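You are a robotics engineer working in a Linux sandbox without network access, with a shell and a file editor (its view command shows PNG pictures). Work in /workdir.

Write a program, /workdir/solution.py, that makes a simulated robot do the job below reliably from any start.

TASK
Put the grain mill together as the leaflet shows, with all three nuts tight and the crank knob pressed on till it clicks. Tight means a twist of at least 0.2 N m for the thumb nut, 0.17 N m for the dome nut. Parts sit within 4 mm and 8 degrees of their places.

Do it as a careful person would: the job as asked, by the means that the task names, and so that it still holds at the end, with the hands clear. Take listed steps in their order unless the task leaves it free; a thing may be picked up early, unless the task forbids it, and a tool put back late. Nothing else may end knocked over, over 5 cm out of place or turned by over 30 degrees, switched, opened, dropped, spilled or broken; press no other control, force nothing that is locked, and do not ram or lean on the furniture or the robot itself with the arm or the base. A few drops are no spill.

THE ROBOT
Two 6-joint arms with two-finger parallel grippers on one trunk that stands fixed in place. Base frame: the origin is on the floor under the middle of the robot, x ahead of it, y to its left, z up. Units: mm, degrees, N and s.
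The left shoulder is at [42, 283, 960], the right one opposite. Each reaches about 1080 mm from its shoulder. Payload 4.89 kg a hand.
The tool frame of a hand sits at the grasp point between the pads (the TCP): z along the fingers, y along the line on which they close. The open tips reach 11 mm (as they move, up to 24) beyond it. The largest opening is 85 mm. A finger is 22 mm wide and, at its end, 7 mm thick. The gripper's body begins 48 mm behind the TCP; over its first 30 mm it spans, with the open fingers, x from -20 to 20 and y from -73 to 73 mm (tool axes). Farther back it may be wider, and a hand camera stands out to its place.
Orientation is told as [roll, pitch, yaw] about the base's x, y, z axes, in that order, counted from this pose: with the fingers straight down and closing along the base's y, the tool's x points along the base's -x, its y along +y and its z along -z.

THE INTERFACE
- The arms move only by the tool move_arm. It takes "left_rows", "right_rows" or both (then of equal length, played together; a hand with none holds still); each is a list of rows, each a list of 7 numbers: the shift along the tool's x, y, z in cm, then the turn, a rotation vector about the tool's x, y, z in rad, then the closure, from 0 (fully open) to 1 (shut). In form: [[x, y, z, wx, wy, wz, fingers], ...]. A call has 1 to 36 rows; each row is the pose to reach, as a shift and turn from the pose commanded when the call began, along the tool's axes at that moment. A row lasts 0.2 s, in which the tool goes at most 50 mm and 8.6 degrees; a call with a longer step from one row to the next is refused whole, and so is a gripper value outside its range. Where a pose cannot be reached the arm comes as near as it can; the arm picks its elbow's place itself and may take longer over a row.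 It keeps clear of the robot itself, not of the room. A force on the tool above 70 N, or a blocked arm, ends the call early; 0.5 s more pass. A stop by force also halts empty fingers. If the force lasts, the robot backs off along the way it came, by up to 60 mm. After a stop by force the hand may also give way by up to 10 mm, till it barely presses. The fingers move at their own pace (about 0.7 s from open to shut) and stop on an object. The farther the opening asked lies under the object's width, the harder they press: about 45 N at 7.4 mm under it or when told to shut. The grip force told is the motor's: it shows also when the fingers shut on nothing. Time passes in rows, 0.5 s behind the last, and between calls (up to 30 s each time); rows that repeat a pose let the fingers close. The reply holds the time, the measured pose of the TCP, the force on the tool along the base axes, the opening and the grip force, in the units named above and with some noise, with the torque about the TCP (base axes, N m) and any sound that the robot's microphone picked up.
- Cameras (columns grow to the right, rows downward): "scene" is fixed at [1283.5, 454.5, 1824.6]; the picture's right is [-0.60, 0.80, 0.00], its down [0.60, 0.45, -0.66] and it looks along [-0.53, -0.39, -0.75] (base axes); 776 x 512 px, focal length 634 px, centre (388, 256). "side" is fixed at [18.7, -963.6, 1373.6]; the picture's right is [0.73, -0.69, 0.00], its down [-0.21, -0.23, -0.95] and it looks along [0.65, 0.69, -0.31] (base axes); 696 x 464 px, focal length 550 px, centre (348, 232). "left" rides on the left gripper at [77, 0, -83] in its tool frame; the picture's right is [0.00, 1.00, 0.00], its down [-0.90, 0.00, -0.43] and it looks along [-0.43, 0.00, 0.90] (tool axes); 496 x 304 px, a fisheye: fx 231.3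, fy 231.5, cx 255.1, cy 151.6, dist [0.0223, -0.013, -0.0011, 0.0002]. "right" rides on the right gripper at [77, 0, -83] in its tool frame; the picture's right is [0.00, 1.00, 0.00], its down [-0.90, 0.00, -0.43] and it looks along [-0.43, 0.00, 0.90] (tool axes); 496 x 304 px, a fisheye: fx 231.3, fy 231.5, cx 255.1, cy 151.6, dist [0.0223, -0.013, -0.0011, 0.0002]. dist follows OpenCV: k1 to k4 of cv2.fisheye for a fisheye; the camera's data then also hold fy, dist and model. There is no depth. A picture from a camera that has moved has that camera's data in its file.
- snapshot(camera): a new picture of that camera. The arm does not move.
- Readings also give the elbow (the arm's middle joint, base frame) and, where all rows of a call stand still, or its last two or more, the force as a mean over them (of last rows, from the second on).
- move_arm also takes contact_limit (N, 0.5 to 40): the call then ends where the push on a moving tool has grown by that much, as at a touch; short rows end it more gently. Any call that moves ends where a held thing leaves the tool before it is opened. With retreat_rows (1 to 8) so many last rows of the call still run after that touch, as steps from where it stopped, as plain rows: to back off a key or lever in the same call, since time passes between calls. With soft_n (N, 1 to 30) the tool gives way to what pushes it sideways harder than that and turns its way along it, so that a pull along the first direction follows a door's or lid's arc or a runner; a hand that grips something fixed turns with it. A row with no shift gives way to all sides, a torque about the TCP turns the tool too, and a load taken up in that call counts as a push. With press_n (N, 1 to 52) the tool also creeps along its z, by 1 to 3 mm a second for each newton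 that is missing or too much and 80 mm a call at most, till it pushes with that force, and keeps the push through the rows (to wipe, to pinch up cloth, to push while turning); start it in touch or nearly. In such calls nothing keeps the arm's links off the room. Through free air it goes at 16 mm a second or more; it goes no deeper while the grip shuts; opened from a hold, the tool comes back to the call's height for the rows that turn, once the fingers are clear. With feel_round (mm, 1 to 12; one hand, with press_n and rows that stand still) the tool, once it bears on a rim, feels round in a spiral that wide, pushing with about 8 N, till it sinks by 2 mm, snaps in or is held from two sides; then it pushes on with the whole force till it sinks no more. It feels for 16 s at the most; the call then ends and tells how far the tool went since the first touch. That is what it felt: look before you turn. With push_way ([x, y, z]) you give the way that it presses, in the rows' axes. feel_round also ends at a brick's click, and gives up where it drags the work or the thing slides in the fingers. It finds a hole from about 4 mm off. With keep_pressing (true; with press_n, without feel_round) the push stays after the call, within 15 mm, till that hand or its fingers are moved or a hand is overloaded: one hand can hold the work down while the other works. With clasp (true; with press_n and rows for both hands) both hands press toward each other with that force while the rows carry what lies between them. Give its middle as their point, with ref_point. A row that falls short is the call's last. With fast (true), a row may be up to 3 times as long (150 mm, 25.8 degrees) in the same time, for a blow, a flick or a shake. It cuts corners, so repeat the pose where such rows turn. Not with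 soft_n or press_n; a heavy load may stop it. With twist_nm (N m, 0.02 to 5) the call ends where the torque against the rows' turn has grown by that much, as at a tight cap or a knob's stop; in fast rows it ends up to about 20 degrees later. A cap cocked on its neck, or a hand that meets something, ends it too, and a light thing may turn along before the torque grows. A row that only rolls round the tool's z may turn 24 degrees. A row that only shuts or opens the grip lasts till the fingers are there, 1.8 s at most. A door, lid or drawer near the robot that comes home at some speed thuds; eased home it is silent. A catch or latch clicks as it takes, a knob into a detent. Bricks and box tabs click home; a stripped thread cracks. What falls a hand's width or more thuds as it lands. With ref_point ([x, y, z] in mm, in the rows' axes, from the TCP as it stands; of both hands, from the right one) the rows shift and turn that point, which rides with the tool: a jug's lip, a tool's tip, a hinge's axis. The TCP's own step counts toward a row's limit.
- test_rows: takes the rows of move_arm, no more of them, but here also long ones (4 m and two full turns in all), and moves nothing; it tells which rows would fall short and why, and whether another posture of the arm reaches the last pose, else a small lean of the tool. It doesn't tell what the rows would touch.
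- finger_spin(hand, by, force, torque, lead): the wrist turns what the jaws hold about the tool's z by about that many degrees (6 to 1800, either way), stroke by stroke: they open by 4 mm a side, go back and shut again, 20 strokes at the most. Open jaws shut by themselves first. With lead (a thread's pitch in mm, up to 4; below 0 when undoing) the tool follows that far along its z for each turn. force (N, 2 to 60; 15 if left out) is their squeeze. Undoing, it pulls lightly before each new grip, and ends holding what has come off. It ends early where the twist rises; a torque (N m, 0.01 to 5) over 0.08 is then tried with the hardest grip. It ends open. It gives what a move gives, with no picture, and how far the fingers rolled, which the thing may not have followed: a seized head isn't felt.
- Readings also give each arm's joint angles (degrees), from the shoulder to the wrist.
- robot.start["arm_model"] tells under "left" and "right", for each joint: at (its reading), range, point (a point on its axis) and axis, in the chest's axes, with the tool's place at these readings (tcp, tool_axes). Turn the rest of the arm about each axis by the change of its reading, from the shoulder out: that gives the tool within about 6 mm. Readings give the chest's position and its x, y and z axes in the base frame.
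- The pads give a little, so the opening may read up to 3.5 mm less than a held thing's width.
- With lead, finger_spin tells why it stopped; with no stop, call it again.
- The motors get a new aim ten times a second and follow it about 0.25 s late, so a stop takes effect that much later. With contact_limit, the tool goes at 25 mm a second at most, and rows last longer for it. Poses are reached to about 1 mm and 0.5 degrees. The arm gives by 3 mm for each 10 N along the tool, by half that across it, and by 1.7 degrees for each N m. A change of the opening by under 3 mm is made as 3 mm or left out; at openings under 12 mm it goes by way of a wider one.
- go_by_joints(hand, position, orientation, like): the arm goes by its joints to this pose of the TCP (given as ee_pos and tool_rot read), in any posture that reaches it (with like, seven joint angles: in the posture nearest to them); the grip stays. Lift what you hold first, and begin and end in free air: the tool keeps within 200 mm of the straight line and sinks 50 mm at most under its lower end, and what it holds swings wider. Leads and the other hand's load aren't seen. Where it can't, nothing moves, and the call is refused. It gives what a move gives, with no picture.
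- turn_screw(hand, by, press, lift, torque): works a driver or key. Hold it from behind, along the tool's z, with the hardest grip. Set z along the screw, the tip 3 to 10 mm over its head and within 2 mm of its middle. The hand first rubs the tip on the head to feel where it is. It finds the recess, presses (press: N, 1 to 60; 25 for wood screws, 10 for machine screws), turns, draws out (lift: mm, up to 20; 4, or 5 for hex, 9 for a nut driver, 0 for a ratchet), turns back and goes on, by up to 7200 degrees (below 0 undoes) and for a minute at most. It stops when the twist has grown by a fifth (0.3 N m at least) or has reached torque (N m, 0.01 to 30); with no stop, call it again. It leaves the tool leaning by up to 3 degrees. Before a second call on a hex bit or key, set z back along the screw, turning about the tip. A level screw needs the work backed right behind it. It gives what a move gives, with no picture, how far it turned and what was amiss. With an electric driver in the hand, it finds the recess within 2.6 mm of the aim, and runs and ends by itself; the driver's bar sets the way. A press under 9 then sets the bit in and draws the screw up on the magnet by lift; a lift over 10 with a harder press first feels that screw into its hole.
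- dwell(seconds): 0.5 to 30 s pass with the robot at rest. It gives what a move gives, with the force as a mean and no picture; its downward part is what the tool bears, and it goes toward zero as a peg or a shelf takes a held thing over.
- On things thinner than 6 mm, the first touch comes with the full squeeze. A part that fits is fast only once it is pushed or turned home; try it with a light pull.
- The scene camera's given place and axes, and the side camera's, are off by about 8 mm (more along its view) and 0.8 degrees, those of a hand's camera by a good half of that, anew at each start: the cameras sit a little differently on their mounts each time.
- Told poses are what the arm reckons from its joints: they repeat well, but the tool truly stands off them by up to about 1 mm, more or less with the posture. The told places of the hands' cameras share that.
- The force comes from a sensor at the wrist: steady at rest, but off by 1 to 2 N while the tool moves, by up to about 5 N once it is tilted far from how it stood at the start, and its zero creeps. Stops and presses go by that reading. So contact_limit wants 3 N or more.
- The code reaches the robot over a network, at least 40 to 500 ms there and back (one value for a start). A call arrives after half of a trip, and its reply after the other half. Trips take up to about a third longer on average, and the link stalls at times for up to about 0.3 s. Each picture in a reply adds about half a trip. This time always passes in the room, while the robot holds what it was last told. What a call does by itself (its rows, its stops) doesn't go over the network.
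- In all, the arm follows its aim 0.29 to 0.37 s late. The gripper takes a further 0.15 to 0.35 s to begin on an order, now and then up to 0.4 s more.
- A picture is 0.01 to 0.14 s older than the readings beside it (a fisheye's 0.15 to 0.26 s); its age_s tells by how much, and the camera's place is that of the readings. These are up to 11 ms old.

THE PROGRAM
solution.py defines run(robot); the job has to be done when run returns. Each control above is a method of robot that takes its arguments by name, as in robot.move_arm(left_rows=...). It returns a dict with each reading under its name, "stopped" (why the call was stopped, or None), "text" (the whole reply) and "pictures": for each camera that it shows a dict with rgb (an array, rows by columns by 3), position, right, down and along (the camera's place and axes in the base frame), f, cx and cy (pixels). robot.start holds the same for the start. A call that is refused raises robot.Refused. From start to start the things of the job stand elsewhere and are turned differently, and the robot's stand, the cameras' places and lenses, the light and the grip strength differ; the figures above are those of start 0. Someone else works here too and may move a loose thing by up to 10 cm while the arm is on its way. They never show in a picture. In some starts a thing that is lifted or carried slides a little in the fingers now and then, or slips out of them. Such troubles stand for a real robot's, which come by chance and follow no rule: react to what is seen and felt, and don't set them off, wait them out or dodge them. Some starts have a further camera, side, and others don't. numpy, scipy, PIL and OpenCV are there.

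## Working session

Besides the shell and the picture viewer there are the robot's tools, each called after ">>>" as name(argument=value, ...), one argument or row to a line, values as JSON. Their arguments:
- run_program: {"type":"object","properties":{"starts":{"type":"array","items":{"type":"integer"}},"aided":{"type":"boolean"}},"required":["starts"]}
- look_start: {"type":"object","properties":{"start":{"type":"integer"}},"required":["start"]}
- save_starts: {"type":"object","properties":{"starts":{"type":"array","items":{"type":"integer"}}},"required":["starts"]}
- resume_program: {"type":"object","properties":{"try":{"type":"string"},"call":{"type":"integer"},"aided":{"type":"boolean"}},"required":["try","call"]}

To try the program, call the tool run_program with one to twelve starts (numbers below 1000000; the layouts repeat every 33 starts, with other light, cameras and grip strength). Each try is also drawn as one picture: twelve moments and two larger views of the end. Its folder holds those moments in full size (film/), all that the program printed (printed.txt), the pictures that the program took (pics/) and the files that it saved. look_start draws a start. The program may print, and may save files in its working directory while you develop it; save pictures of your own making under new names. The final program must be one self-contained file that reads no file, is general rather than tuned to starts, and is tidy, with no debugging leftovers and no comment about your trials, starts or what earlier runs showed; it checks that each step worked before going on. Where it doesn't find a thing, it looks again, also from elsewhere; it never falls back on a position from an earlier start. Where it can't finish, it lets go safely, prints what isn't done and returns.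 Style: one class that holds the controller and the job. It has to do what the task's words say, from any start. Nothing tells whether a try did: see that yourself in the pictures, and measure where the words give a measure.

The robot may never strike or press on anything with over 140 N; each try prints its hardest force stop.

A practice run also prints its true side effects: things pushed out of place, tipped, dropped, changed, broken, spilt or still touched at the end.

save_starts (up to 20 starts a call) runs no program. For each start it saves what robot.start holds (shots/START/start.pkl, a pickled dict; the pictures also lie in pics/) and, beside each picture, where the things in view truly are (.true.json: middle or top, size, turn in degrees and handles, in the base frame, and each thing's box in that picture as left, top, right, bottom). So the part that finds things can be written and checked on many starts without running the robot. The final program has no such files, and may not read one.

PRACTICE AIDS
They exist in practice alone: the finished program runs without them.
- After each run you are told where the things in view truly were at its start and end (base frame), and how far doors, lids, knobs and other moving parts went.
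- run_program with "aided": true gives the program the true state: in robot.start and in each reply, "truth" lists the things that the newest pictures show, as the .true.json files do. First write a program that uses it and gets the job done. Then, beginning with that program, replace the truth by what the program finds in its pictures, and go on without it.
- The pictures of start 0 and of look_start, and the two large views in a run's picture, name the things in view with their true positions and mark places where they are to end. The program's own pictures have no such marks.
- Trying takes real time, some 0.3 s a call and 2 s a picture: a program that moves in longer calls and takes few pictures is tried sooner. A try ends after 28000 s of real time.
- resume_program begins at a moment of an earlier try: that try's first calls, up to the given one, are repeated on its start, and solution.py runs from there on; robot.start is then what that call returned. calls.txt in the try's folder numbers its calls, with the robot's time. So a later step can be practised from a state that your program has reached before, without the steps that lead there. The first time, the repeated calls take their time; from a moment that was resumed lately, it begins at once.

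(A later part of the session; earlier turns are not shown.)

```bash
cd /workdir; cat src/c_see.py src/c_shape.py
```

```text
# ---------------------------------------------------------------- the hand cameras
# A camera's frame has x to the picture's right, y down and z along its view.

EYE = (vec(77, 0, -83), turn((0, -25.46, 0)) @ rot_z(90))
SIGHT = vec(-0.37, 0, 0.929)
PAD_STRIP = vec(11, 46.7, -26.5)
SURVEY = [{"right": (620, -330, 0), "left": (640, 130, 0)}, {"right": (720, -330, -60), "left": (720, 160, -60)},
          {"right": (770, -210, 0), "left": (780, 330, 0)}, {"right": (690, -190, 60), "left": (690, 360, 60)},
          {"right": (620, -90, 0), "left": (620, 470, 0)}, {"right": (710, -30, -60), "left": (720, 560, -60)}]


def told_eye(picture):
    axes = np.column_stack([picture["right"], picture["down"], picture["along"]])
    return vec(*picture["position"]), Rotation.from_matrix(axes).as_matrix()


def new_view(picture, tool, opening):
    lens = Record(focal=vec(picture["f"], picture["fy"]), centre=vec(picture["cx"], picture["cy"]),
                  bend=np.append(picture["dist"][::-1], 1))
    return Record(rgb=np.asarray(picture["rgb"], np.float32), lens=lens, tool=tool, opening=opening)


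def seen_from(eye, points):
    return (points - eye[0]) @ eye[1]


def to_pixels(lens, eye, points):
    local = seen_from(eye, points)
    aside = np.hypot(local[..., 0], local[..., 1]) + 1e-9
    angle = np.arctan2(aside, local[..., 2])
    bent = np.where(angle < 1.4, angle * np.polyval(lens.bend, angle ** 2), 9)
    return local[..., :2] * (bent / aside)[..., None] * lens.focal + lens.centre


def sample(image, pixels, mode=cv2.INTER_LINEAR):
    """The image's values at a table of pixel places; zero outside it."""
    return cv2.remap(image, pixels.astype(np.float32), None, mode)


def blur(image, sigma):
    return cv2.GaussianBlur(image, (0, 0), sigma)


def clear_of(view, mount, balls, margin=1.0):
    """Marks the pixels that are not covered by these balls of the tool frame."""
    mask = np.zeros(view.rgb.shape[:2], np.uint8)
    mask[2:-2, 2:-2] = 1
    balls = balls[seen_from(mount, balls[:, :3])[:, 2] > 25]
    radii = view.lens.focal[0] * (balls[:, 3] + margin) / np.linalg.norm(balls[:, :3] - mount[0], axis=1)
    for centre, radius in zip(to_pixels(view.lens, mount, balls[:, :3]), radii):
        cv2.circle(mask, tuple(np.rint(centre).astype(int).tolist()), int(radius + 1), 0, -1)
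    return mask


def half_height(profile, peak, step):
    """Where a ridge of the profile has fallen halfway, on one side of its peak."""
    flank = profile[peak::step][:25]
    middle = (flank[0] + flank[8:].min()) / 2
    k = max(int((flank < middle).argmax()), 1)
    return peak + step * (k - (middle - flank[k]) / max(flank[k - 1] - flank[k], 1e-6))


def pad_marks(views, mount):
    """Rays to the bright sides of the open pads, each with the tool axis and value it has to meet."""
    grey = np.median([view.rgb.mean(2) for view in views], 0).astype(np.float32)
    strip = np.zeros((160, 45), np.float32)
    strip[15:, 10:35] = 1
    marks = []
    for side in (-1, 1):
        def place(row, column):
            return np.stack([PAD_STRIP[0] + 0 * row, side * (28 + column / 5), row / 5 - 44], -1)

        flat = sample(grey, to_pixels(views[0].lens, mount, place(*np.mgrid[:340, :200])), cv2.INTER_CUBIC)
        match = cv2.matchTemplate(flat[10:, 10:-10], strip, cv2.TM_CCOEFF_NORMED)
        row, column = np.array(np.unravel_index(match.argmax(), match.shape)) + (25, 32)
        for at in (row + 25, row + 110):
            profile = flat[at - 15:at + 15].mean(0)
            middle = (half_height(profile, column, 1) + half_height(profile, column, -1)) / 2
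            marks.append((seen_from(mount, place(at, middle)), 1, side * PAD_STRIP[1]))
        end = half_height(flat[:, column - 4:column + 5].mean(1), row + 10, -1)
        marks.append((seen_from(mount, place(end, column)), 2, PAD_STRIP[2]))
    return marks


def speckle_pairs(views, mount, level, reach):
    """Spots of the counter found in two views each: both views' numbers and both rays."""
    grid = np.stack([*np.mgrid[480.0:1060, -600:900], np.full((580, 1500), level)], -1)
    eyes, plans, pairs = [compose(view.tool, mount) for view in views], [], []
    for view, eye in zip(views, eyes):
        pixels = to_pixels(view.lens, eye, grid)
        flat = sample(np.sqrt(view.rgb.mean(2)), pixels, cv2.INTER_CUBIC)
        clear = sample(clear_of(view, mount, gripper_balls(view.opening), 3), pixels, cv2.INTER_NEAREST)
        clear[np.linalg.norm((grid - eye[0])[..., :2], axis=-1) > 1.3 * (eye[0][2] - level)] = 0
        plans.append((blur(flat, 1) - blur(flat, 4), cv2.erode(clear, np.ones((29, 29))) > 0))
    for i, j in zip(*np.triu_indices(len(views), 1)):
        for u, v in np.argwhere((plans[i][1] & plans[j][1])[32:-32:16, 32:-32:16]) * 16 + 32:
            wide = 12 + reach
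            match = cv2.matchTemplate(plans[j][0][u - wide:u + wide + 1, v - wide:v + wide + 1],
                                      plans[i][0][u - 12:u + 13, v - 12:v + 13], cv2.TM_CCOEFF_NORMED)
            k, m = np.unravel_index(match.argmax(), match.shape)
            if match[k, m] < 0.75 or min(k, m) == 0 or max(k, m) == 2 * reach:
                continue
            before, after = match[[k - 1, k], [m, m - 1]], match[[k + 1, k], [m, m + 1]]
            bend = 2 * match[k, m] - before - after
            if bend.min() > 0.04:
                shift = np.append(vec(k, m) - reach + (after - before) / 2 / bend, 0)
                pairs.append((i, j, seen_from(eyes[i], grid[u, v]), seen_from(eyes[j], grid[u, v] + shift)))
    return pairs


def calibrate(views):
    """Where the camera truly sits on its hand: its own pads and the counter's speckle have to fit."""
    places, axes = np.array([view.tool[0] for view in views]), np.array([view.tool[1] for view in views])

    def mount_of(guess):
        return compose(EYE, (guess[:3], turn(guess[3:6])))

    def errors(guess, marks, pairs, spread):
        position, matrix = mount = mount_of(guess)
        rays = [(matrix @ ray, axis, value) for ray, axis, value in marks]
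        pads = [5 * ((position + ray * (PAD_STRIP[0] - position[0]) / ray[0])[axis] - value) for ray, axis, value in rays]
        rest = np.append(pads, guess / [3, 3, 6, 0.45, 0.45, 0.45, 1])
        if not pairs:
            return rest
        hits = []
        for index, rays in ((pairs[0], pairs[2]), (pairs[1], pairs[3])):
            origins, matrices = compose((places[index], axes[index]), mount)
            rays = apply(matrices, rays)
            hits.append(origins + rays * ((COUNTER + guess[6] - origins[:, 2]) / rays[:, 2])[:, None])
        gap = (hits[0] - hits[1])[:, :2]
        couple = pairs[0] * len(views) + pairs[1]
        weight = np.minimum(1, 25 / np.bincount(couple)[couple]) / (1 + (gap ** 2).sum(1) / spread ** 2)
        return np.append(rest, gap * np.sqrt(weight)[:, None])

    guess = least_squares(errors, np.zeros(7), args=(pad_marks(views, EYE), None, 0)).x
    marks = pad_marks(views, mount_of(guess))
    for reach, spreads in ((9, (4, 2, 1)), (3, (1,))):
        pairs = [np.array(column) for column in zip(*speckle_pairs(views, mount_of(guess), COUNTER + guess[6], reach))]
        for spread in spreads:
            guess = least_squares(errors, guess, args=(marks, pairs, spread), max_nfev=15).x
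    return mount_of(guess), guess


# ---------------------------------------------------------------- how things look
# A shape is made of turned pieces and convex slabs. It is sampled into edge points
# (place, direction, outward side) and skin points (place, outward side) with their paints.

HERE = (np.zeros(3), np.eye(3))


def turned(paint, *profile, at=(0, 0, 0), tip=(0, 0, 0), lines=()):
    """A solid of revolution; the profile's (r, z) corners run outward, up and back in."""
    return Record(paint=paint, profile=np.array(profile, float), frame=(vec(*at), turn(tip)), lines=lines)


def slab(paint, low, high, corner=0.0, lean=0.0):
    """A box, its upright edges rounded by corner and leaned about y."""
    low, high = vec(*low), vec(*high)
    half, arc = (high - low)[:2] / 2 - corner, np.linspace(0, 90, 4) if corner else [0]
    signs = (1, 1), (-1, 1), (-1, -1), (1, -1)
    outline = np.array([(low + high)[:2] / 2 + half * sign + rot_z(90 * k + angle)[:2, 0] * corner
                        for k, sign in enumerate(signs) for angle in arc])
    outline = outline[np.linalg.norm(outline - np.roll(outline, 1, 0), axis=1) > 0.01]
    sides = unit(np.cross(np.pad(np.roll(outline, -1, 0) - outline, ((0, 0), (0, 1))), UP))
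    return Record(paint=paint, profile=None, outline=outline, low=low[2], high=high[2], sharp=not corner,
                  frame=(np.zeros(3), rot_y(lean)), normals=np.vstack([sides, UP, -UP]),
                  offsets=np.append((sides[:, :2] * outline).sum(1), [high[2], -low[2]]))


def spaced(start, end, step):
    count = max(round(np.linalg.norm(end - start) / step), 1)
    return start + np.outer((np.arange(count) + 0.5) / count, end - start)


def edge_line(start, end, outward, step):
    points = spaced(start, end, step)
    return np.stack(np.broadcast_arrays(points, unit(end - start), unit(outward)), 1)


def edge_ring(radius, height, outward, step, at=(0, 0)):
    spokes = circle(1, 0, max(int(6.3 * radius / step), 8))
    return np.stack([radius * spokes + vec(*at, height), np.cross(UP, spokes), outward[0] * spokes + outward[1] * UP], 1)


def edge_square(half, height, step, at=(0, 0)):
    corners = circle(half * 2 ** 0.5, height, 4) @ rot_z(45) + vec(*at, 0)
    return np.vstack([edge_line(corners[k - 1], corners[k], UP, step) for k in range(4)])


def sample_turned(piece, step):
    starts, ends = piece.profile, np.roll(piece.profile, -1, 0)
    normals = unit((ends - starts)[:, ::-1] * [1, -1])
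    piece.cones = starts, ends - starts, normals
    edges = [edge_ring(radius, height, (1, 0), step) for radius, height in piece.lines]
    skin, flanks = [], []
    for start, end, before, normal in zip(starts, ends, np.roll(normals, 1, 0), normals):
        if start[0] and before @ normal < 0.8:
            edges.append(edge_ring(*start, unit(before + normal), step))
        if start[0] or end[0]:
            skin += [edge_ring(*spot, normal, 1.6 * step)[:, ::2] for spot in spaced(start, end, 1.6 * step)]
            flanks += [(*spot, *normal) for spot in spaced(start, end, step) if normal[0] > 0.2]
    piece.flanks = np.array(flanks)
    return np.vstack(edges), np.vstack(skin)


def sample_slab(piece, step):
    edges, skin = [], []
    corners = np.pad(piece.outline, ((0, 0), (0, 1)))
    low, high = piece.low * UP, piece.high * UP
    for start, end, before, normal in zip(corners, np.roll(corners, -1, 0), np.roll(piece.normals[:-2], 1, 0), piece.normals):
        edges += [edge_line(start + low, end + low, normal - UP, step), edge_line(start + high, end + high, normal + UP, step)]
        if piece.sharp:
            edges.append(edge_line(start + low, start + high, before + normal, step))
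    first, last = corners.min(0), corners.max(0)
    for row in spaced(first, vec(first[0], last[1], 0), 2 * step):
        end = vec(last[0], row[1], 0)
        skin += [edge_line(row + level, end + level, side, 2 * step)[:, ::2] for level, side in ((high, UP), (low, -UP))]
    return np.vstack(edges), np.vstack(skin)


def new_shape(step, *pieces, marks=()):
    slabs = [piece for piece in pieces if piece.profile is None]

    def buried(points):
        inside = np.zeros(len(points), bool)
        for piece in slabs:
            inside |= (seen_from(piece.frame, points) @ piece.normals.T < piece.offsets).all(-1)
        return inside

    edges, skin, paints = list(marks), [], []
    for piece in pieces:
        lines, spots = (sample_slab if piece.profile is None else sample_turned)(piece, step)
        lines, spots = lines @ piece.frame[1].T, spots @ piece.frame[1].T
        lines[:, 0] += piece.frame[0]
        spots[:, 0] += piece.frame[0]
        spots = spots[~buried(spots[:, 0] + 0.3 * spots[:, 1])]
        if piece.profile is None:
            across = 0.3 * np.cross(lines[:, 1], lines[:, 2])
            lines = lines[~(buried(lines[:, 0] + across) | buried(lines[:, 0] - across))]
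        edges.append(lines)
        skin.append(spots)
        paints += [piece.paint] * len(spots)
    edges, skin = np.vstack(edges), np.vstack(skin)
    cloud = np.vstack([edges[:, 0], skin[:, 0]])
    return Record(edges=edges, skin=skin, paints=np.array(paints), slabs=slabs, cloud=cloud,
                  turned=[piece for piece in pieces if piece.profile is not None],
                  centre=(cloud.min(0) + cloud.max(0)) / 2, size=np.ptp(cloud, axis=0).max())


def hidden(shape, points, eyes):
    """Which points the shape itself hides; a row of points for each eye, all in the shape's frame."""
    covered = np.zeros(points.shape[:2], bool)
    ways = eyes[:, None] - points
    for piece in shape.slabs:
        height = seen_from(piece.frame, points) @ piece.normals.T - piece.offsets
        rate = ways @ piece.frame[1] @ piece.normals.T + 1e-9
        covered |= np.where(rate < 0, -height / rate, 0).max(-1) < np.where(rate > 0, -height / rate, 1).min(-1)
    for piece in shape.turned:
        (x, y, z), (dx, dy, dz) = (np.moveaxis(a, -1, 0)[..., None]
                                   for a in (seen_from(piece.frame, points), unit(ways) @ piece.frame[1]))
        (r0, z0), (run, rise), (out, up) = (a.T for a in piece.cones)
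        level = out * r0 + up * (z0 - z)
        a = out ** 2 * (dx * dx + dy * dy) - (up * dz) ** 2 + 1e-12
        b = out ** 2 * (x * dx + y * dy) + level * up * dz
        root = np.sqrt(np.maximum(b * b - a * (out ** 2 * (x * x + y * y) - level ** 2), 0))
        for far in ((-b - root) / a, (-b + root) / a):
            r, h = np.sqrt((x + far * dx) ** 2 + (y + far * dy) ** 2) - r0, z + far * dz - z0
            along = (r * run + h * rise) / (run ** 2 + rise ** 2)
            covered |= ((far > 0) & (abs(along - 0.5) <= 0.5) & (abs(r * out + h * up) < 0.02)).any(-1)
    return covered


def outline(shape, eyes):
    """Edge and silhouette points for each eye (in the shape's frame): places, directions, whether they show."""
    edges = [np.broadcast_to(shape.edges, (len(eyes),) + shape.edges.shape)]
    real = [np.ones(edges[0].shape[:2], bool)]
    for piece in shape.turned:
        x, y, z = seen_from(piece.frame, eyes).T[..., None]
        radius, height, out, up = piece.flanks.T
        cosine = (radius - up / out * (z - height)) / (np.hypot(x, y) + 1e-6)
        for sign in (-1, 1):
            angle = np.arctan2(y, x) + sign * np.arccos(np.clip(cosine, -1, 1))
            spokes = np.stack([np.cos(angle), np.sin(angle), 0 * angle], -1)
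            flank = np.stack([radius[:, None] * spokes + np.outer(height, UP), np.outer(out, UP) - up[:, None] * spokes,
                              out[:, None] * spokes + np.outer(up, UP)], 2) @ piece.frame[1].T
            flank[:, :, 0] += piece.frame[0]
            edges.append(flank)
            real.append(abs(cosine) < 0.95)
    points, directions, outward = np.moveaxis(np.concatenate(edges, 1), 2, 0)
    endways = abs((unit(eyes[:, None] - points) * directions).sum(-1)) > 0.96
    return points, directions, np.concatenate(real, 1) & ~endways & ~hidden(shape, points + 0.3 * outward, eyes)


def tube(paint, inner, outer, height, **options):
    return turned(paint, (inner, 0), (outer, 0), (outer, height), (inner, height), **options)


def post(x):
    return tube("steel", 0, 4, 122, at=(x, 0, 75))


SHAPES = {
    "body": new_shape(8, slab("wood", (-75, -75, 54), (75, 75, 75)), slab("wood", (-75, -75, 0), (75, 75, 10)),
                      slab("wood", (-75, -75, 10), (-50, 75, 54)), slab("wood", (50, -75, 10), (75, 75, 54)),
                      slab("wood", (-50, 55, 10), (50, 75, 54)), post(-POST), post(POST),
                      marks=[edge_ring(4.5, 75, (0, 1), 3)]),
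    "bed stone": new_shape(4, tube("grey stone", 12.7, 35, 19.8)),
    "spring": new_shape(2, tube("steel", 9, 11.6, 20, lines=[(11.6, z) for z in (5, 10, 15)])),
    "runner stone": new_shape(4, tube("pale stone", 0, 35.1, 22), marks=[edge_square(5.25, 22, 2)]),
    "spindle": new_shape(4, turned("steel", (0, 0), (5, 0), (5, 163), (3.3, 163), (3.3, 177), (0, 177))),
    "feed cone": new_shape(2, turned("black", (5, 0), (14.8, 0), (14.8, 7), (9.1, 21.8), (5, 21.8))),
    "casing": new_shape(5, tube("wood", 39.8, 50, 50)),
    "hopper": new_shape(5, turned("steel", (20, 0), (39, 0), (39, 7), (50, 7), (50, 11), (26, 11), (54, 40), (54.3, 57),
                                  (51.5, 57), (52, 42), (19.7, 8))),
    "bridge": new_shape(4, slab("red", (-75, -12.9, 0), (75, 12.9, 10), 12.9),
                        marks=[edge_ring(r, 10, (0, 1), 2.5, (x, 0)) for x, r in ((-POST, 4.2), (0, 8), (POST, 4.2))]),
    "thumb nut": new_shape(2, turned("brass", (4, 0), (7, 0), (7, 4.3), (12.7, 4.3), (12.7, 14.7), (4, 14.7))),
    "bushing": new_shape(2, turned("copper", (5.3, 0), (7.7, 0), (7.7, 9), (11.8, 9), (11.8, 18.7), (5.3, 18.7))),
    "collar": new_shape(2, tube("white", 5, 10.1, 19.7)),
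    "crank": new_shape(4, slab("red", (-56, -11, 0), (56, 11, 8), 11), tube("steel", 0, 4, 22, at=(45, 0, 8)),
                       marks=[edge_square(3.5, 8, 2, (-45, 0))]),
    "dome nut": new_shape(2, turned("steel", (3, 0), (11.8, 0), (11.8, 14), (10.5, 17.3), (7, 19.8), (3, 20.8), (0, 21), (0, 12),
                                    lines=[(11.8, 13.2)])),
    "knob": new_shape(2.5, turned("wood", (4, 0), (10.5, 0), (10.5, 24), (14, 28), (15, 34), (14.5, 40), (11, 47), (0, 47),
                                  (0, 22), (4, 22))),
    "tray": new_shape(7, slab("wood", (-55.5, -56.5, 0), (55.5, -47.5, 46)), slab("wood", (-48, -47.5, 0), (48, 76.8, 4)),
                      slab("wood", (-48, -47.5, 4), (-43, 76.8, 40)), slab("wood", (43, -47.5, 4), (48, 76.8, 40)),
                      slab("wood", (-43, 71.2, 4), (43, 76.8, 40)), slab("wood", (-43, -47.5, 4), (43, -42, 40)),
                      tube("brass", 0, 8, 20, at=(0, -56.5, 23), tip=(90, 0, 0))),
}
```

```bash
cd /workdir; cat src/d_fit.py src/d_search.py
```

```text
# ---------------------------------------------------------------- fitting shapes to views

PROBES = np.arange(-10, 11) / 2


def edge_matches(shape, pose, view, eye, spread):
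    """For each edge point that shows: its place, its normal per pixel, the picture's edge's offset and strength."""
    points, directions, shown = outline(shape, seen_from(pose, eye[0])[None])
    points, directions = carried(pose, points[shown]), directions[shown] @ pose[1].T
    whole = len(points)
    if whole:
        clear = sample(view.clear, to_pixels(view.lens, eye, points)[None], cv2.INTER_NEAREST)[0] > 0
        points, directions = points[clear], directions[clear]
    if len(points) < 4:
        return None
    rays = points - eye[0]
    pixel = np.linalg.norm(rays, axis=1, keepdims=True) / view.lens.focal[0]
    normals = unit(np.cross(rays, directions))
    probes = points[:, None] + (normals * pixel)[:, None] * PROBES[:, None] * max(spread / 2, 1)
    along = (unit(np.cross(normals, rays)) * pixel)[:, None]
    before, middle, after = (sample(view.shade, to_pixels(view.lens, eye, probes + k * along), cv2.INTER_CUBIC)
                             for k in (-1, 0, 1))
    colours = (before + middle + after) / 3
    slope = np.linalg.norm(colours[:, 2:] - colours[:, :-2], axis=-1)
    drift = np.linalg.norm(after - before, axis=-1)[:, 2:-2] / 2
    left, peak, right = slope[:, :-2], slope[:, 1:-1], slope[:, 2:]
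    offsets = (PROBES[2:-2] + (right - left) / 4 / np.maximum(2 * peak - left - right, 1e-6)) * max(spread / 2, 1)
    strength = np.where((peak >= left) & (peak > right), peak ** 2 / (peak ** 2 + 3 * drift ** 2 + FAINT ** 2), 0)
    best = (strength * peak ** 0.3 * np.exp(-0.5 * (offsets / spread) ** 2)).argmax(1)[:, None]
    offsets, strength = (np.take_along_axis(a, best, 1)[:, 0] for a in (offsets, strength))
    return Record(points=points, normals=normals / pixel, offsets=np.where(strength > 0, offsets, 0), strength=strength,
                  share=len(points) / whole)


FAINT = 0.35


def fit(shape, pose, sights, slack, anchor=None, spreads=(2.5, 2, 1.5, 1, 1)):
    """Moves a shape till its edges lie on those of the views, given as pairs (view, eye).

    Slack tells how far (3 shifts, 3 turns) the pose may stray from the anchor."""
    anchor = anchor or pose
    centre, matrix = pose[0] + pose[1] @ shape.centre, pose[1]
    home = anchor[0] + anchor[1] @ shape.centre
    stiffness = np.diag(1 / vec(*slack) ** 2)
    for spread in spreads:
        matches = [edge_matches(shape, (centre - matrix @ shape.centre, matrix), view, eye, spread) for view, eye in sights]
        matches = [match for match in matches if match]
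        if not matches:
            break
        rows = np.vstack([np.hstack([m.normals, np.radians(np.cross(m.points - centre, m.normals))]) for m in matches])
        offsets = np.concatenate([m.offsets for m in matches])
        trust = np.concatenate([m.strength * min(1, 50 / len(m.points)) for m in matches]) / 0.4 ** 2
        pull = stiffness @ np.append(home - centre, turn_of(anchor[1] @ matrix.T))
        step = np.zeros(6)
        for width in (spread, spread / 1.5, spread / 2):
            weighted = rows.T * trust / (1 + ((offsets - rows @ step) / width) ** 2)
            step = np.linalg.solve(weighted @ rows + stiffness, weighted @ offsets + pull)
        centre, matrix = centre + step[:3], turn(step[3:]) @ matrix
    return centre - matrix @ shape.centre, matrix


def edge_score(shape, pose, sights):
    """The share of a shape's edges that the views bear out."""
    matches = [m for m in (edge_matches(shape, pose, view, eye, 1) for view, eye in sights) if m]
    return (sum(m.share * np.mean(m.strength * np.exp(-0.5 * (m.offsets / 0.7) ** 2)) for m in matches)
            / (sum(m.share for m in matches) + 0.1))


# ---------------------------------------------------------------- searching

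PAINTS = {
    "wood": [(240, 213, 168), (217, 182, 126), (190, 143, 90), (140, 95, 55)],
    "grey stone": [(186, 180, 175), (150, 145, 140)],
    "pale stone": [(236, 223, 205), (220, 202, 178)],
    "steel": [(232, 230, 227), (185, 181, 176), (145, 140, 133)],
    "red": [(208, 143, 133), (191, 103, 97), (172, 62, 56), (120, 38, 33)],
    "brass": [(247, 239, 188), (222, 199, 110), (185, 148, 62), (138, 100, 35), (100, 70, 20)],
    "copper": [(241, 216, 175), (221, 175, 119), (193, 129, 80), (150, 85, 48), (98, 46, 19)],
    "black": [(85, 83, 85), (60, 59, 60), (40, 39, 39), (20, 19, 19)],
    "white": [(238, 238, 236), (215, 212, 207), (180, 177, 172)],
    "green": [(110, 150, 105), (84, 131, 87), (55, 95, 55)],
    "felt": [(135, 135, 138), (105, 105, 108), (80, 80, 82)],
    "granite": [(120, 100, 85), (88, 74, 63), (55, 47, 42), (40, 31, 25)],
}


def paint_tables():
    """For each paint, how surely each of 32 x 32 x 32 colours is that paint rather than the ground."""
    def tone(rgb):
        red, green, blue = np.moveaxis(np.log(np.asarray(rgb) + 8.0), -1, 0)
        return np.stack([(red + green + blue) / 0.66, (red - green) / 0.065, (green - blue) / 0.09], -1)

    cube = tone(np.moveaxis(np.mgrid[4:256:8, 4:256:8, 4:256:8], 0, -1).reshape(-1, 1, 3))
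    likely = {paint: ((1 + ((cube - tone(colours)) ** 2).sum(-1) / 6) ** -4).max(1) for paint, colours in PAINTS.items()}
    return {paint: (own / (own + 0.04 + likely["granite"] + likely["felt"] * (paint != "felt"))).astype(np.float32)
            for paint, own in likely.items()}


PAINT_TABLES = paint_tables()


def develop(view, mount, balls=None):
    """Adds the camera's true place and the maps that searching and fitting need to a view."""
    view.eye = compose(view.tool, mount)
    view.clear = clear_of(view, mount, gripper_balls(view.opening) if balls is None else balls)
    view.shade = np.sqrt(view.rgb + 10)
    view.colours = ((blur(view.rgb, 0.6) // 8) @ [1024, 32, 1]).astype(np.int16)
    dy, dx = np.gradient(blur(view.shade, 0.6), axis=(0, 1))
    energy = (dx * dx + dy * dy).sum(-1) + 0.5 ** 2
    view.grain = np.dstack([(dy * dy - dx * dx).sum(-1), -2 * (dx * dy).sum(-1)]) * (view.clear / energy)[..., None]
    return view


def paint_map(view, paint):
    return PAINT_TABLES[paint][view.colours] * view.clear


def lit_skin(shape, matrices, eyes):
    """Which skin points face upward and show, for each turn and eye (in the shape's frame)."""
    points = np.broadcast_to(shape.skin[:, 0] + 0.3 * shape.skin[:, 1], (len(eyes), len(shape.skin), 3))
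    return (matrices[:, 2] @ shape.skin[:, 1].T > 0.4) & ~hidden(shape, points, eyes)


def paint_score(shape, pose, sights):
    """How well the shape's upper faces have their paints in the views."""
    total = count = 0
    for view, eye in sights:
        lit = lit_skin(shape, pose[1][None], seen_from(pose, eye[0])[None])[0]
        for paint in set(shape.paints[lit]):
            pixels = to_pixels(view.lens, eye, carried(pose, shape.skin[lit & (shape.paints == paint), 0]))[None]
            clear = sample(view.clear, pixels, cv2.INTER_NEAREST) > 0
            total += PAINT_TABLES[paint][sample(view.colours, pixels, cv2.INTER_NEAREST)[clear]].sum()
            count += clear.sum()
    return total / (count + 1)


def match_score(shape, pose, sights):
    return edge_score(shape, pose, sights) * (0.3 + 0.7 * paint_score(shape, pose, sights))


def best_sights(views, spot, size, blocks, count=4):
    """The nearest views in which the spot's surroundings show."""
    ring = spot + np.vstack([circle(size / 2, 0, 8), [0, 0, 0]])
    rated = []
    for view in views:
        shown = sample(view.clear, to_pixels(view.lens, view.eye, ring)[None], cv2.INTER_NEAREST).mean()
        distance = np.linalg.norm(view.eye[0] - spot)
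        line = spot + np.outer(np.arange(size / 2 + 15, distance, 5), unit(view.eye[0] - spot))
        covered = len(line) and (gaps(blocks, line, 0) < 0).sum() > 2
        if shown > 0.4 and not covered and view.eye[0][2] - spot[2] > 0.45 * distance:
            rated.append((distance / shown, len(rated), view))
    return [(view, view.eye) for _, _, view in sorted(rated)[:count]]


def likely_spots(shape, height, views, zone, count):
    """Places in the zone (x and y ranges) where the shape's paint stands out from its surroundings."""
    step = max(2.0, shape.size / 20)
    x, y = np.meshgrid(np.arange(*zone[0], step), np.arange(*zone[1], step), indexing="ij")
    grid = np.stack([x, y, np.full_like(x, height)], -1)
    paint = Counter(shape.paints).most_common(1)[0][0]
    total, weights = np.zeros(x.shape), np.full(x.shape, 0.03)
    for view in views:
        pixels = to_pixels(view.lens, view.eye, grid)
        weight = (300 / np.linalg.norm(grid - view.eye[0], axis=-1)).clip(0, 1.3) ** 5
        total += weight * sample(paint_map(view, paint), pixels)
        weights += weight * sample(view.clear, pixels, cv2.INTER_NEAREST)
    width = np.sqrt(np.ptp(shape.cloud, axis=0)[:2].prod()) / step
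    evidence = blur(total / weights, 0.35 * width) - 0.8 * blur(total / weights, 0.8 * width)
    spots = []
    for _ in range(count):
        spots.append(grid[np.unravel_index(evidence.argmax(), x.shape)])
        evidence[np.linalg.norm(grid - spots[-1], axis=-1) < 0.6 * width * step] = -1
    return spots


def scan(shape, spot, matrices, floors, sights, reach):
    """The best place round the spot for each turn of the shape as it rests on one of the floors, best first."""
    step = np.clip(shape.size / 20, 2, 6)
    offsets = step * np.arange(-(reach // step), reach // step + 1)
    shifts = np.stack(np.meshgrid(offsets, offsets, vec(*floors) - floors[0]), -1).reshape(-1, 3).astype(np.float32)
    origins = spot - matrices @ shape.centre
    origins[:, 2] = floors[0] - (matrices[:, 2] @ shape.cloud.T).min(1)
    edges, paints = np.zeros((2, len(matrices), len(shifts)))

    def spread_out(view, eye, points, chosen):
        turns, picks = np.nonzero(chosen & (np.cumsum(chosen, 1) % (chosen.sum(1, keepdims=True) // 50 + 1) == 0))
        places = origins[turns] + apply(matrices[turns], points[turns, picks])
        pixels = to_pixels(view.lens, eye, places)
        slopes = np.stack([to_pixels(view.lens, eye, places + axis) - pixels for axis in np.eye(3)], 1)
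        share = turns == np.arange(len(matrices))[:, None]
        table = pixels[:, None].astype(np.float32) + shifts @ slopes.astype(np.float32)
        return turns, picks, slopes, table, (share / (share.sum(1, keepdims=True) + 3)).astype(np.float32)

    for view, eye in sights:
        eyes = apply(np.swapaxes(matrices, 1, 2), eye[0] - origins)
        points, directions, shown = outline(shape, eyes)
        turns, picks, slopes, table, share = spread_out(view, eye, points, shown)
        du, dv = unit(np.einsum("ni,nij->nj", apply(matrices[turns], directions[turns, picks]), slopes)).T
        sigma = 0.45 * step * view.lens.focal[0] / np.linalg.norm(eye[0] - spot)
        grain = sample(blur(view.grain, sigma) * max(sigma / 1.2, 1), table)
        edges += (share * (du * du - dv * dv)) @ grain[..., 0] + (share * 2 * du * dv) @ grain[..., 1]
        points = np.broadcast_to(shape.skin[:, 0], (len(eyes), len(shape.skin), 3))
        turns, picks, slopes, table, share = spread_out(view, eye, points, lit_skin(shape, matrices, eyes))
        for paint in set(shape.paints[picks]):
            own = shape.paints[picks] == paint
            paints += share[:, own] @ sample(paint_map(view, paint), table[own], cv2.INTER_NEAREST)
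    scores = edges / len(sights) * (0.3 + 0.7 * paints / len(sights))
    return [(scores[k].max(), (origins[k] + shifts[scores[k].argmax()], matrices[k])) for k in np.argsort(-scores.max(1))]


def leanings(*sets):
    """Turns of a round part: for each tilt, so many directions."""
    return turn(np.vstack([circle(tilt, 0, count) for tilt, count in sets]))


def search(look, spots, views, blocks, reach=None):
    """Fits of a thing round the spots: (score, pose), best first."""
    shape, rough = look.shape, []
    for spot in spots:
        sights = best_sights(views, spot, min(shape.size, 120), blocks)
        if sights:
            found = scan(shape, spot, look.turns, look.floors, sights[:3], reach or look.reach)
            rough += [(score * (1 - 0.1 * rank), pose, sights) for rank, (score, pose) in enumerate(found[:4])]
    fits = []
    for _, pose, sights in sorted(rough, key=lambda entry: -entry[0])[:8]:
        pose = fit(shape, pose, sights, look.slack, spreads=(max(shape.size / 35, 2), 2, 1.5, 1, 1))
        fits.append((match_score(shape, pose, sights), pose))
    return sorted(fits, key=lambda entry: -entry[0])


def new_look(name, height, turns, slack, floors=(COUNTER, MAT), reach=None):
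    return Record(shape=SHAPES[name], height=COUNTER + height, turns=turns, slack=slack, floors=floors,
                  reach=reach or max(SHAPES[name].size / 4, 9))


LEVEL = (10, 10, 1, 0.2, 0.2, 10)
LOOSE = (8, 8, 3, 15, 15, 30)
TUMBLED = leanings((0, 1), (15, 6), (28, 10), (45, 12), (68, 12), (90, 20), (112, 12), (180, 1))
TIPPED = leanings((0, 1), (12, 8), (24, 12))
ALL_ROUND = rot_z(np.arange(0, 360, 6))
LOOKS = {
    "body": new_look("body", 75, ALL_ROUND, LEVEL, [COUNTER]),
    "tray": new_look("tray", 35, ALL_ROUND, (10, 10, 2, 3, 3, 10)),
    "bridge": new_look("bridge", 28, ALL_ROUND[:30], (10, 10, 3, 5, 5, 10), (MAT, MAT + 10)),
    "crank": new_look("crank", 22, np.vstack([rot_z(np.arange(0, 360, 8)) @ rot_y(tip) for tip in (0, -12, 12)]), LOOSE,
                      (COUNTER, MAT, MAT + 10), 32),
    "spindle": new_look("spindle", 38, HERE[1][None], (10, 10, 1, 1, 1, 1), [MAT], 20),
    "casing": new_look("casing", 50, TIPPED, LOOSE),
    "hopper": new_look("hopper", 45, TIPPED, LOOSE),
    **{name: new_look(name, 27, TIPPED, LOOSE) for name in ("bed stone", "runner stone")},
    **{name: new_look(name, 23, TUMBLED, LOOSE) for name in ("spring", "feed cone", "thumb nut", "bushing", "collar", "dome nut")},
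    "knob": new_look("knob", 40, TUMBLED, LOOSE, reach=16),
}
```

```bash
cd /workdir; cat src/e_motion.py src/f_look.py src/y_exp.py src/y_data.py
```

```text
class Trouble(Exception):
    """A step did not work out."""


PARKED = {hand: (vec(430, 430 * side, 1180), DOWN) for hand, side in SIDE.items()}


class MillJob:
    """Controls the arms and works through the leaflet."""

    def __init__(self, robot):
        self.robot = robot
        self.state = robot.start
        self.closure = {hand: float(np.clip(1 - self.opening(hand) / FULL_OPENING, 0, 1)) for hand in SIDE}
        self.aim = {hand: self.pose(hand) for hand in SIDE}
        self.aim_age = {hand: 1 for hand in SIDE}
        self.held = {hand: None for hand in SIDE}
        self.parts = {name: Record(name=name, kind=KINDS[kind], pose=None, fitted=False)
                      for name, kind in PART_KINDS.items()}
        self.fixtures = []

    # ------------------------------------------------------------ readings and moves

    def command(self, control, **arguments):
        self.state = getattr(self.robot, control)(**arguments)
        return self.state["stopped"]

    def pose(self, hand):
        angles = self.state[hand + "_tool_rot"]
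        return vec(*self.state[hand + "_ee_pos"]), Rotation.from_euler("xyz", angles, degrees=True).as_matrix() @ DOWN

    def opening(self, hand):
        return self.state[hand + "_opening"]

    def force(self, hand):
        return vec(*self.state[hand + "_force"])

    def track_aim(self, hand, aim=None):
        """Keeps the pose that a hand is told to hold, from which its next rows count.

        The joints stick a little, so the readings scatter round that pose and are averaged into it."""
        position, matrix = self.pose(hand)
        if aim is None or self.miss(hand, aim) > 3:
            self.aim[hand], self.aim_age[hand] = (position, matrix), 1
            return False
        self.aim_age[hand] = min(self.aim_age[hand] + 1, 5)
        gain = 1 / self.aim_age[hand]
        self.aim[hand] = aim[0] + gain * (position - aim[0]), aim[1] @ turn(gain * turn_of(aim[1].T @ matrix))
        return True

    def play(self, paths, **options):
        """Sends each hand along its stack of poses, a row for each; tells why it was stopped."""
        done, total = 0, len(next(iter(paths.values()))[0])
        while done < total:
            rows = {}
            for hand, (positions, matrices) in paths.items():
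                shift, matrix = compose(inverse(self.aim[hand]), (positions[done:done + 36], matrices[done:done + 36]))
                rows[hand] = np.column_stack([shift / 10, np.radians(turn_of(matrix)),
                                              np.full(len(shift), self.closure[hand])])
            if any(np.linalg.norm(row[0, :3]) > 4.95 or np.linalg.norm(row[0, 3:6]) > 0.149 for row in rows.values()):
                return "fell short"
            wide = np.max([np.linalg.norm(row[:, 3:6], axis=1) for row in rows.values()], axis=0) > 2.9
            count = int(wide.argmax()) if wide.any() else len(wide)
            stopped = self.command("move_arm", **{hand + "_rows": row[:count].tolist() for hand, row in rows.items()},
                                   **options)
            done += count
            for hand, (positions, matrices) in paths.items():
                last = done - 1
                if stopped:
                    last = np.linalg.norm(positions - self.pose(hand)[0], axis=1).argmin()
                    way = unit(positions[-1] - self.aim[hand][0])
                    self.track_aim(hand, (positions[last] + way * (way @ (self.pose(hand)[0] - positions[last])),
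                                          matrices[last]))
                else:
                    self.track_aim(hand, (positions[last], matrices[last]))
            if stopped:
                return stopped
        return None

    @staticmethod
    def paced(ways, rest):
        """Turns ways (positions, matrices, mm per row) into rows that start and end gently."""
        clocks = {}
        for hand, (positions, matrices, pace) in ways.items():
            angles = np.linalg.norm(turn_of(np.swapaxes(matrices[:-1], 1, 2) @ matrices[1:]), axis=1)
            costs = np.maximum(np.linalg.norm(np.diff(positions, axis=0), axis=1) / pace, angles / 7.5)
            clocks[hand] = np.append(0, np.cumsum(costs + 1e-6))
        longest = max(clock[-1] for clock in clocks.values())
        if longest < 1:
            speeds = [1] + [0] * rest
        else:
            speeds = [0.5] + [1] * int(np.ceil(longest - 1.2)) + [0.5, 0.2] + [0] * rest
        share = np.cumsum(speeds) / np.sum(speeds)
        paths = {}
        for hand, (positions, matrices, _) in ways.items():
            place = np.interp(share * clocks[hand][-1], clocks[hand], np.arange(len(positions)))
            index = np.minimum(place.astype(int), len(positions) - 2)
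            part = (place - index)[:, None]
            step = turn_of(np.swapaxes(matrices[index], 1, 2) @ matrices[index + 1])
            paths[hand] = (positions[index] + part * (positions[index + 1] - positions[index]),
                           matrices[index] @ turn(part * step))
        return paths

    def glide(self, goals, pace=25.0, rest=1, **options):
        """Moves the hands on straight lines, at pace mm per row."""
        ways = {hand: (np.array([self.aim[hand][0], goal[0]]), np.array([self.aim[hand][1], goal[1]]), pace)
                for hand, goal in goals.items()}
        return self.play(self.paced(ways, rest), **options)

    def shift(self, hand, by, pace=25.0, **options):
        position, matrix = self.aim[hand]
        return self.glide({hand: (position + by, matrix)}, pace, **options)

    def miss(self, hand, goal):
        position, matrix = self.pose(hand)
        return np.linalg.norm(position - goal[0]) + np.linalg.norm(turn_of(matrix.T @ goal[1]))

    def settle(self, hand, goal):
        """Takes out what a long move leaves between a hand and its goal."""
        if self.miss(hand, goal) > 1.4:
            self.glide({hand: goal}, 10)

    def set_jaws(self, hand, opening):
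        self.closure[hand] = float(np.clip(1 - opening / FULL_OPENING, 0, 1))
        self.command("move_arm", **{hand + "_rows": [[0] * 6 + [self.closure[hand]]] * 2})

    # ------------------------------------------------------------ free travel

    def blocks(self, without=()):
        """Everything that stands in the hands' way."""
        held = [hold.part.name for hold in self.held.values() if hold]
        blocks = [block((700, 0), COUNTER, half=(2000, 2000), radius=1)] + list(self.fixtures)
        for part in self.parts.values():
            if part.pose is not None and part.name not in held and part.name not in without:
                blocks += part_blocks(part.kind, part.pose)
        return np.array(blocks)

    def tool_balls(self, hand):
        """The gripper as it is now, and what it holds."""
        hold = self.held[hand]
        balls = gripper_balls(np.clip(self.opening(hand), 0, FULL_OPENING))
        if hold:
            return np.vstack([balls, np.column_stack([carried(hold.pose, hold.part.kind.balls[:, :3]),
                                                      hold.part.kind.balls[:, 3]])])
        return np.vstack([balls, gripper_balls(FULL_OPENING * (1 - self.closure[hand]))])

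    def route(self, hand, goal):
        """A way to the goal over everything between, upright at both ends; None if out of reach."""
        start = self.aim[hand]
        (yaw, tilt), (end_yaw, end_tilt) = split_turn(start[1] @ DOWN), split_turn(goal[1] @ DOWN)
        blocks, balls = self.blocks(), self.tool_balls(hand)
        length = np.linalg.norm((goal[0] - start[0])[:2])
        for spin in sorted(wrap(end_yaw - yaw) + vec(0, 360, -360), key=abs):
            effort = length + 2 * abs(spin) + 2 * np.linalg.norm(end_tilt - tilt)
            share = np.linspace(0, 1, int(effort / 10) + 2)
            matrices = turn(tilt + np.outer(share, end_tilt - tilt)) @ rot_z(yaw + share * spin) @ DOWN
            positions = start[0] + np.outer(share, goal[0] - start[0])
            roll = arm_posture(hand, (positions, matrices)).roll
            if abs(np.diff(roll)).max() > 90:
                continue
            centres, radii = hand_balls(hand, (positions, matrices), balls)
            for margin in (28, 18, 10, 5):
                heights = positions[:, 2] + np.maximum(lift_needed(blocks, centres, radii + margin), 0)
                heights = (heights - effort * abs(share[:, None] - share)).max(1)
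                heights = np.minimum(np.maximum.accumulate(heights), np.maximum.accumulate(heights[::-1])[::-1])
                way = np.column_stack([positions[:, :2], heights])
                if reach_margin(hand, (way, matrices)).min() > -3:
                    pace = np.concatenate([[22], np.full(len(share) - 1, 42 if margin > 15 else 20), [22]])
                    return np.vstack([start[0], way, goal[0]]), np.concatenate([[start[1]], matrices, [goal[1]]]), pace
        return None

    def travel(self, goals, rest=1):
        """Brings the hands to their goals through free air."""
        for _ in range(3):
            ways = {hand: self.route(hand, goal) for hand, goal in goals.items()}
            if any(way is None for way in ways.values()):
                raise Trouble("no free way to a pose")
            stopped = self.play(self.paced(ways, rest))
            if stopped and stopped != "fell short":
                raise Trouble("stopped on the way: " + stopped)
            if all(self.miss(hand, goal) < 9 for hand, goal in goals.items()):
                return
        raise Trouble("a pose was not reached")

    def park(self, hand):
        if self.miss(hand, PARKED[hand]) > 30:
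            self.travel({hand: PARKED[hand]}, rest=0)

    # ------------------------------------------------------------ planning grips

    def room(self, hand, poses, openings, blocks):
        """Least distance between the gripper and the blocks; the tips may come 4 mm nearer."""
        balls = [gripper_balls(opening) for opening in openings]
        for ball in balls:
            ball[:12, 3] -= 4
        centres, radii = hand_balls(hand, poses, np.vstack(balls))
        blocks = blocks[block_offsets(blocks, poses[0].mean(0))[0] < 330]
        return np.concatenate([gaps(blocks, centres[k:k + 64], radii).min(-1) for k in range(0, len(centres), 64)])

    def rate(self, hand, poses, openings, blocks, rise):
        """Scores tool poses by the room round the gripper and the reach up to rise over them."""
        reach = np.minimum(reach_margin(hand, poses), reach_margin(hand, raised(poses, rise)))
        score = np.full(len(reach), -np.inf)
        fine = reach > 0
        if fine.any():
            room = self.room(hand, (poses[0][fine], poses[1][fine]), openings, blocks)
            score[fine] = np.where(room > 2, -60 / np.clip(room, 1, 12) - 120 / np.minimum(reach[fine] + 10, 60), -np.inf)
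        return score

    def plan_grip(self, part, seats, hands=tuple(SIDE), rise=30):
        """The best hand and grip to take a part from where it lies to one of the seats."""
        kind, best = part.kind, None
        blocks = self.blocks(without=[part.name])
        openings = (kind.width, kind.width + kind.play)
        spins = (np.zeros((len(kind.spins), 3)), rot_z(kind.spins))
        goals = [compose(seat, spins) for seat in seats]
        goals = np.concatenate([goal[0] for goal in goals]), np.concatenate([goal[1] for goal in goals])
        starts = compose(part.pose, spins)
        for hand in hands:
            for grip in sorted(kind.grips, key=lambda grip: grip.cost):
                if best and best.score > -grip.cost - 14:
                    break
                takes, puts = compose(starts, grip.pose), compose(goals, grip.pose)
                put = self.rate(hand, puts, openings, blocks, rise)
                if put.max() == -np.inf:
                    continue
                take = self.rate(hand, takes, openings, blocks, 60) - (slant(takes[1] @ DOWN) / 40) ** 2
                roll = arm_posture(hand, takes).roll[:, None], arm_posture(hand, puts).roll
                score = take[:, None] + put - grip.cost - (abs(roll[0] - roll[1]) + abs(roll[0]) / 2) / 120
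                i, j = np.unravel_index(score.argmax(), score.shape)
                if score[i, j] > (best.score if best else -np.inf):
                    best = Record(score=score[i, j], hand=hand, grip=grip, take=(takes[0][i], takes[1][i]),
                                  start=(starts[0][i], starts[1][i]), goal=(goals[0][j], goals[1][j]))
        return best

    # ------------------------------------------------------------ looking

    def view_pose(self, hand, target, distance, earlier=(), without=()):
        """A free pose near the present one that shows the target from a side not seen earlier."""
        yaws, leans, extra = [a.ravel() for a in np.meshgrid(np.arange(-180, 180, 15), (0, -20, 20, -35), (0, 40, 90, 150))]
        matrices = rot_z(yaws) @ rot_y(leans) @ DOWN
        sights = matrices @ SIGHT
        eyes = target - (distance + extra[:, None]) * sights
        poses = eyes - matrices @ EYE[0], matrices
        centres, radii = hand_balls(hand, poses, self.tool_balls(hand))
        reach = np.minimum(reach_margin(hand, poses), reach_margin(hand, raised(poses, 30)))
        free = (reach > 5) & (lift_needed(self.blocks(), centres, radii + 16) <= 0)
        line = target - sights[:, None] * np.arange(30, 200, 8)[:, None]
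        hidden = (gaps(self.blocks(without), line, 6) < 0).sum(1) > 1
        rolls = arm_posture(hand, poses).roll - arm_posture(hand, self.aim[hand]).roll
        cost = extra / 20 + abs(leans) / 15 + abs(rolls) / 45 + 8 * hidden
        for eye in earlier:
            cost += np.maximum(25 - np.degrees(np.arccos(np.clip(sights @ unit(target - eye), -1, 1))), 0) / 2
        for k in np.argsort(cost):
            if free[k] and self.route(hand, (poses[0][k], matrices[k])) is not None:
                return poses[0][k], matrices[k]
        return None
def run(robot):
    j=Dev(robot)
    try:
        T=j.truth(robot.start); j.use_truth(T); st=0 if abs(T['body']['yaw'])<10 else 2; j.known_fixtures(st); j.fixtures.pop()
        body=j.parts['body']; target=vec(705,-35,915) if st==0 else vec(620,65,915)
        for stage in range(2):
            c,R=body.pose; yaw=yaw_of(R); left=wrap(-90-yaw)
            if abs(left)<8: break
            sgn=np.sign(left); spin=left if abs(left)<105 else sgn*90
            mid=rot_z(yaw+spin/2); x=POST*np.sign(mid[1,0])
            end=target if spin==left else c
            t=np.linspace(0,1,12); way=(c+np.outer(t,end-c),rot_z(yaw+spin*t)); grips={}; paths={}
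            for h,s in SIDE.items():
                G=rot_z(s*115+180)@rot_y(-40)@DOWN
                pts=carried(way,vec(s*x,0,172)[None])[:,0]-G[:,2]*(tip_reach(8)-12)
                paths[h]=(pts,np.array([G]*12)); print(h,reach_margin(h,raised(paths[h],30)).min().round())
                j.closure[h]=1-32/85.3
            j.travel({h:(p[0][0]-40*p[1][0][:,2]+15*UP,p[1][0]) for h,p in paths.items()})
            s=j.glide({h:(p[0][0],p[1][0]) for h,p in paths.items()},8,contact_limit=8); print(s,[round(j.miss(h,(p[0][0],p[1][0])),1) for h,p in paths.items()])
            for h in SIDE: j.closure[h]=1
            j.command('move_arm',left_rows=[[0]*6+[1]]*2,right_rows=[[0]*6+[1]]*2)
            for h in SIDE: j.rep(h,'grip')
            s=j.glide({h:raised(j.aim[h],35) for h in SIDE},8)
            for h in SIDE: j.rep(h,'up')
            j.show('body')
            s=j.play(j.paced({h:(p[0]+35*UP,p[1],8) for h,p in paths.items()},1)); print(s); j.show('body')
            j.glide({h:raised((p[0][-1],p[1][0]),-6) for h,p in paths.items()},2.5,contact_limit=3)
            for h in SIDE: j.rep(h,'down',30); j.closure[h]=1-32/85.3
            j.command('move_arm',**{h+'_rows':[[0]*6+[j.closure[h]]]*2 for h in SIDE})
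            j.glide({h:(j.aim[h][0]-40*j.aim[h][1][:,2]+15*UP,j.aim[h][1]) for h in SIDE})
            j.use_truth(j.truth(),['body']); print(body.pose[0],yaw_of(body.pose[1]))
        j.travel(PARKED)
    finally: j.dump()
def run(robot):
    j=Dev(robot)
    try:
        T=j.truth(robot.start)
        for v in SURVEY:
            j.glide({h:(vec(x,y,1165),rot_z(a)@DOWN) for h,(x,y,a) in v.items()},42,rest=3)
            for h in SIDE: T.update(j.truth(j.snap(h,'survey')))
        T0=pickle.load(open('/workdir/truth0.pkl','rb')); b=T['body']['centre']
        st=int(np.argmin([np.linalg.norm(vec(*t[0]['centre'])-b) for t in T0[:33]])) if isinstance(T0,list) else min(range(33),key=lambda k:np.linalg.norm(vec(*T0[k][0]['centre'])-b))
        T.update(j.truth({'truth':T0[st]})); T['knob']=T.get('crank knob',T['feed cone'])
        j.use_truth(T); j.known_fixtures(st); j.fixtures.pop()
        j.fixtures.append(block(vec(*b)+[270,0,0],1060,radius=90)); j.fixtures.append(block(vec(*T['bridge']['centre'])+[0,-90,0],975,(120,120),0,1))
        j.parts['tray'].pose=(j.parts['tray'].pose[0]-rot_z(T['tray']['yaw'])@[0,0,0],j.parts['tray'].pose[1])
        for h in SIDE:
            j.park(OTHER[h])
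            names=['tray','spindle','bed stone','runner stone','casing','hopper'] if h=='left' else ['body','crank','first thumb nut','second thumb nut','collar','bushing','knob','dome nut','spring','feed cone']
            names.sort(key=lambda n:-T[n]['centre'][1]); eyes=[]
            for n in names:
                c=vec(*T[n]['centre']); p=j.view_pose(h,c,130+T[n]['size'][0]*.8,eyes[-1:],[n])
                if p is None: print('no view',n); continue
                try: j.travel({h:p},rest=3)
                except Trouble as e: print(n,e); continue
                r=j.snap(h,n); eyes.append(p[0]+p[1]@EYE[0])
    finally: pickle.dump(j.log,open('log.pkl','wb'))
```

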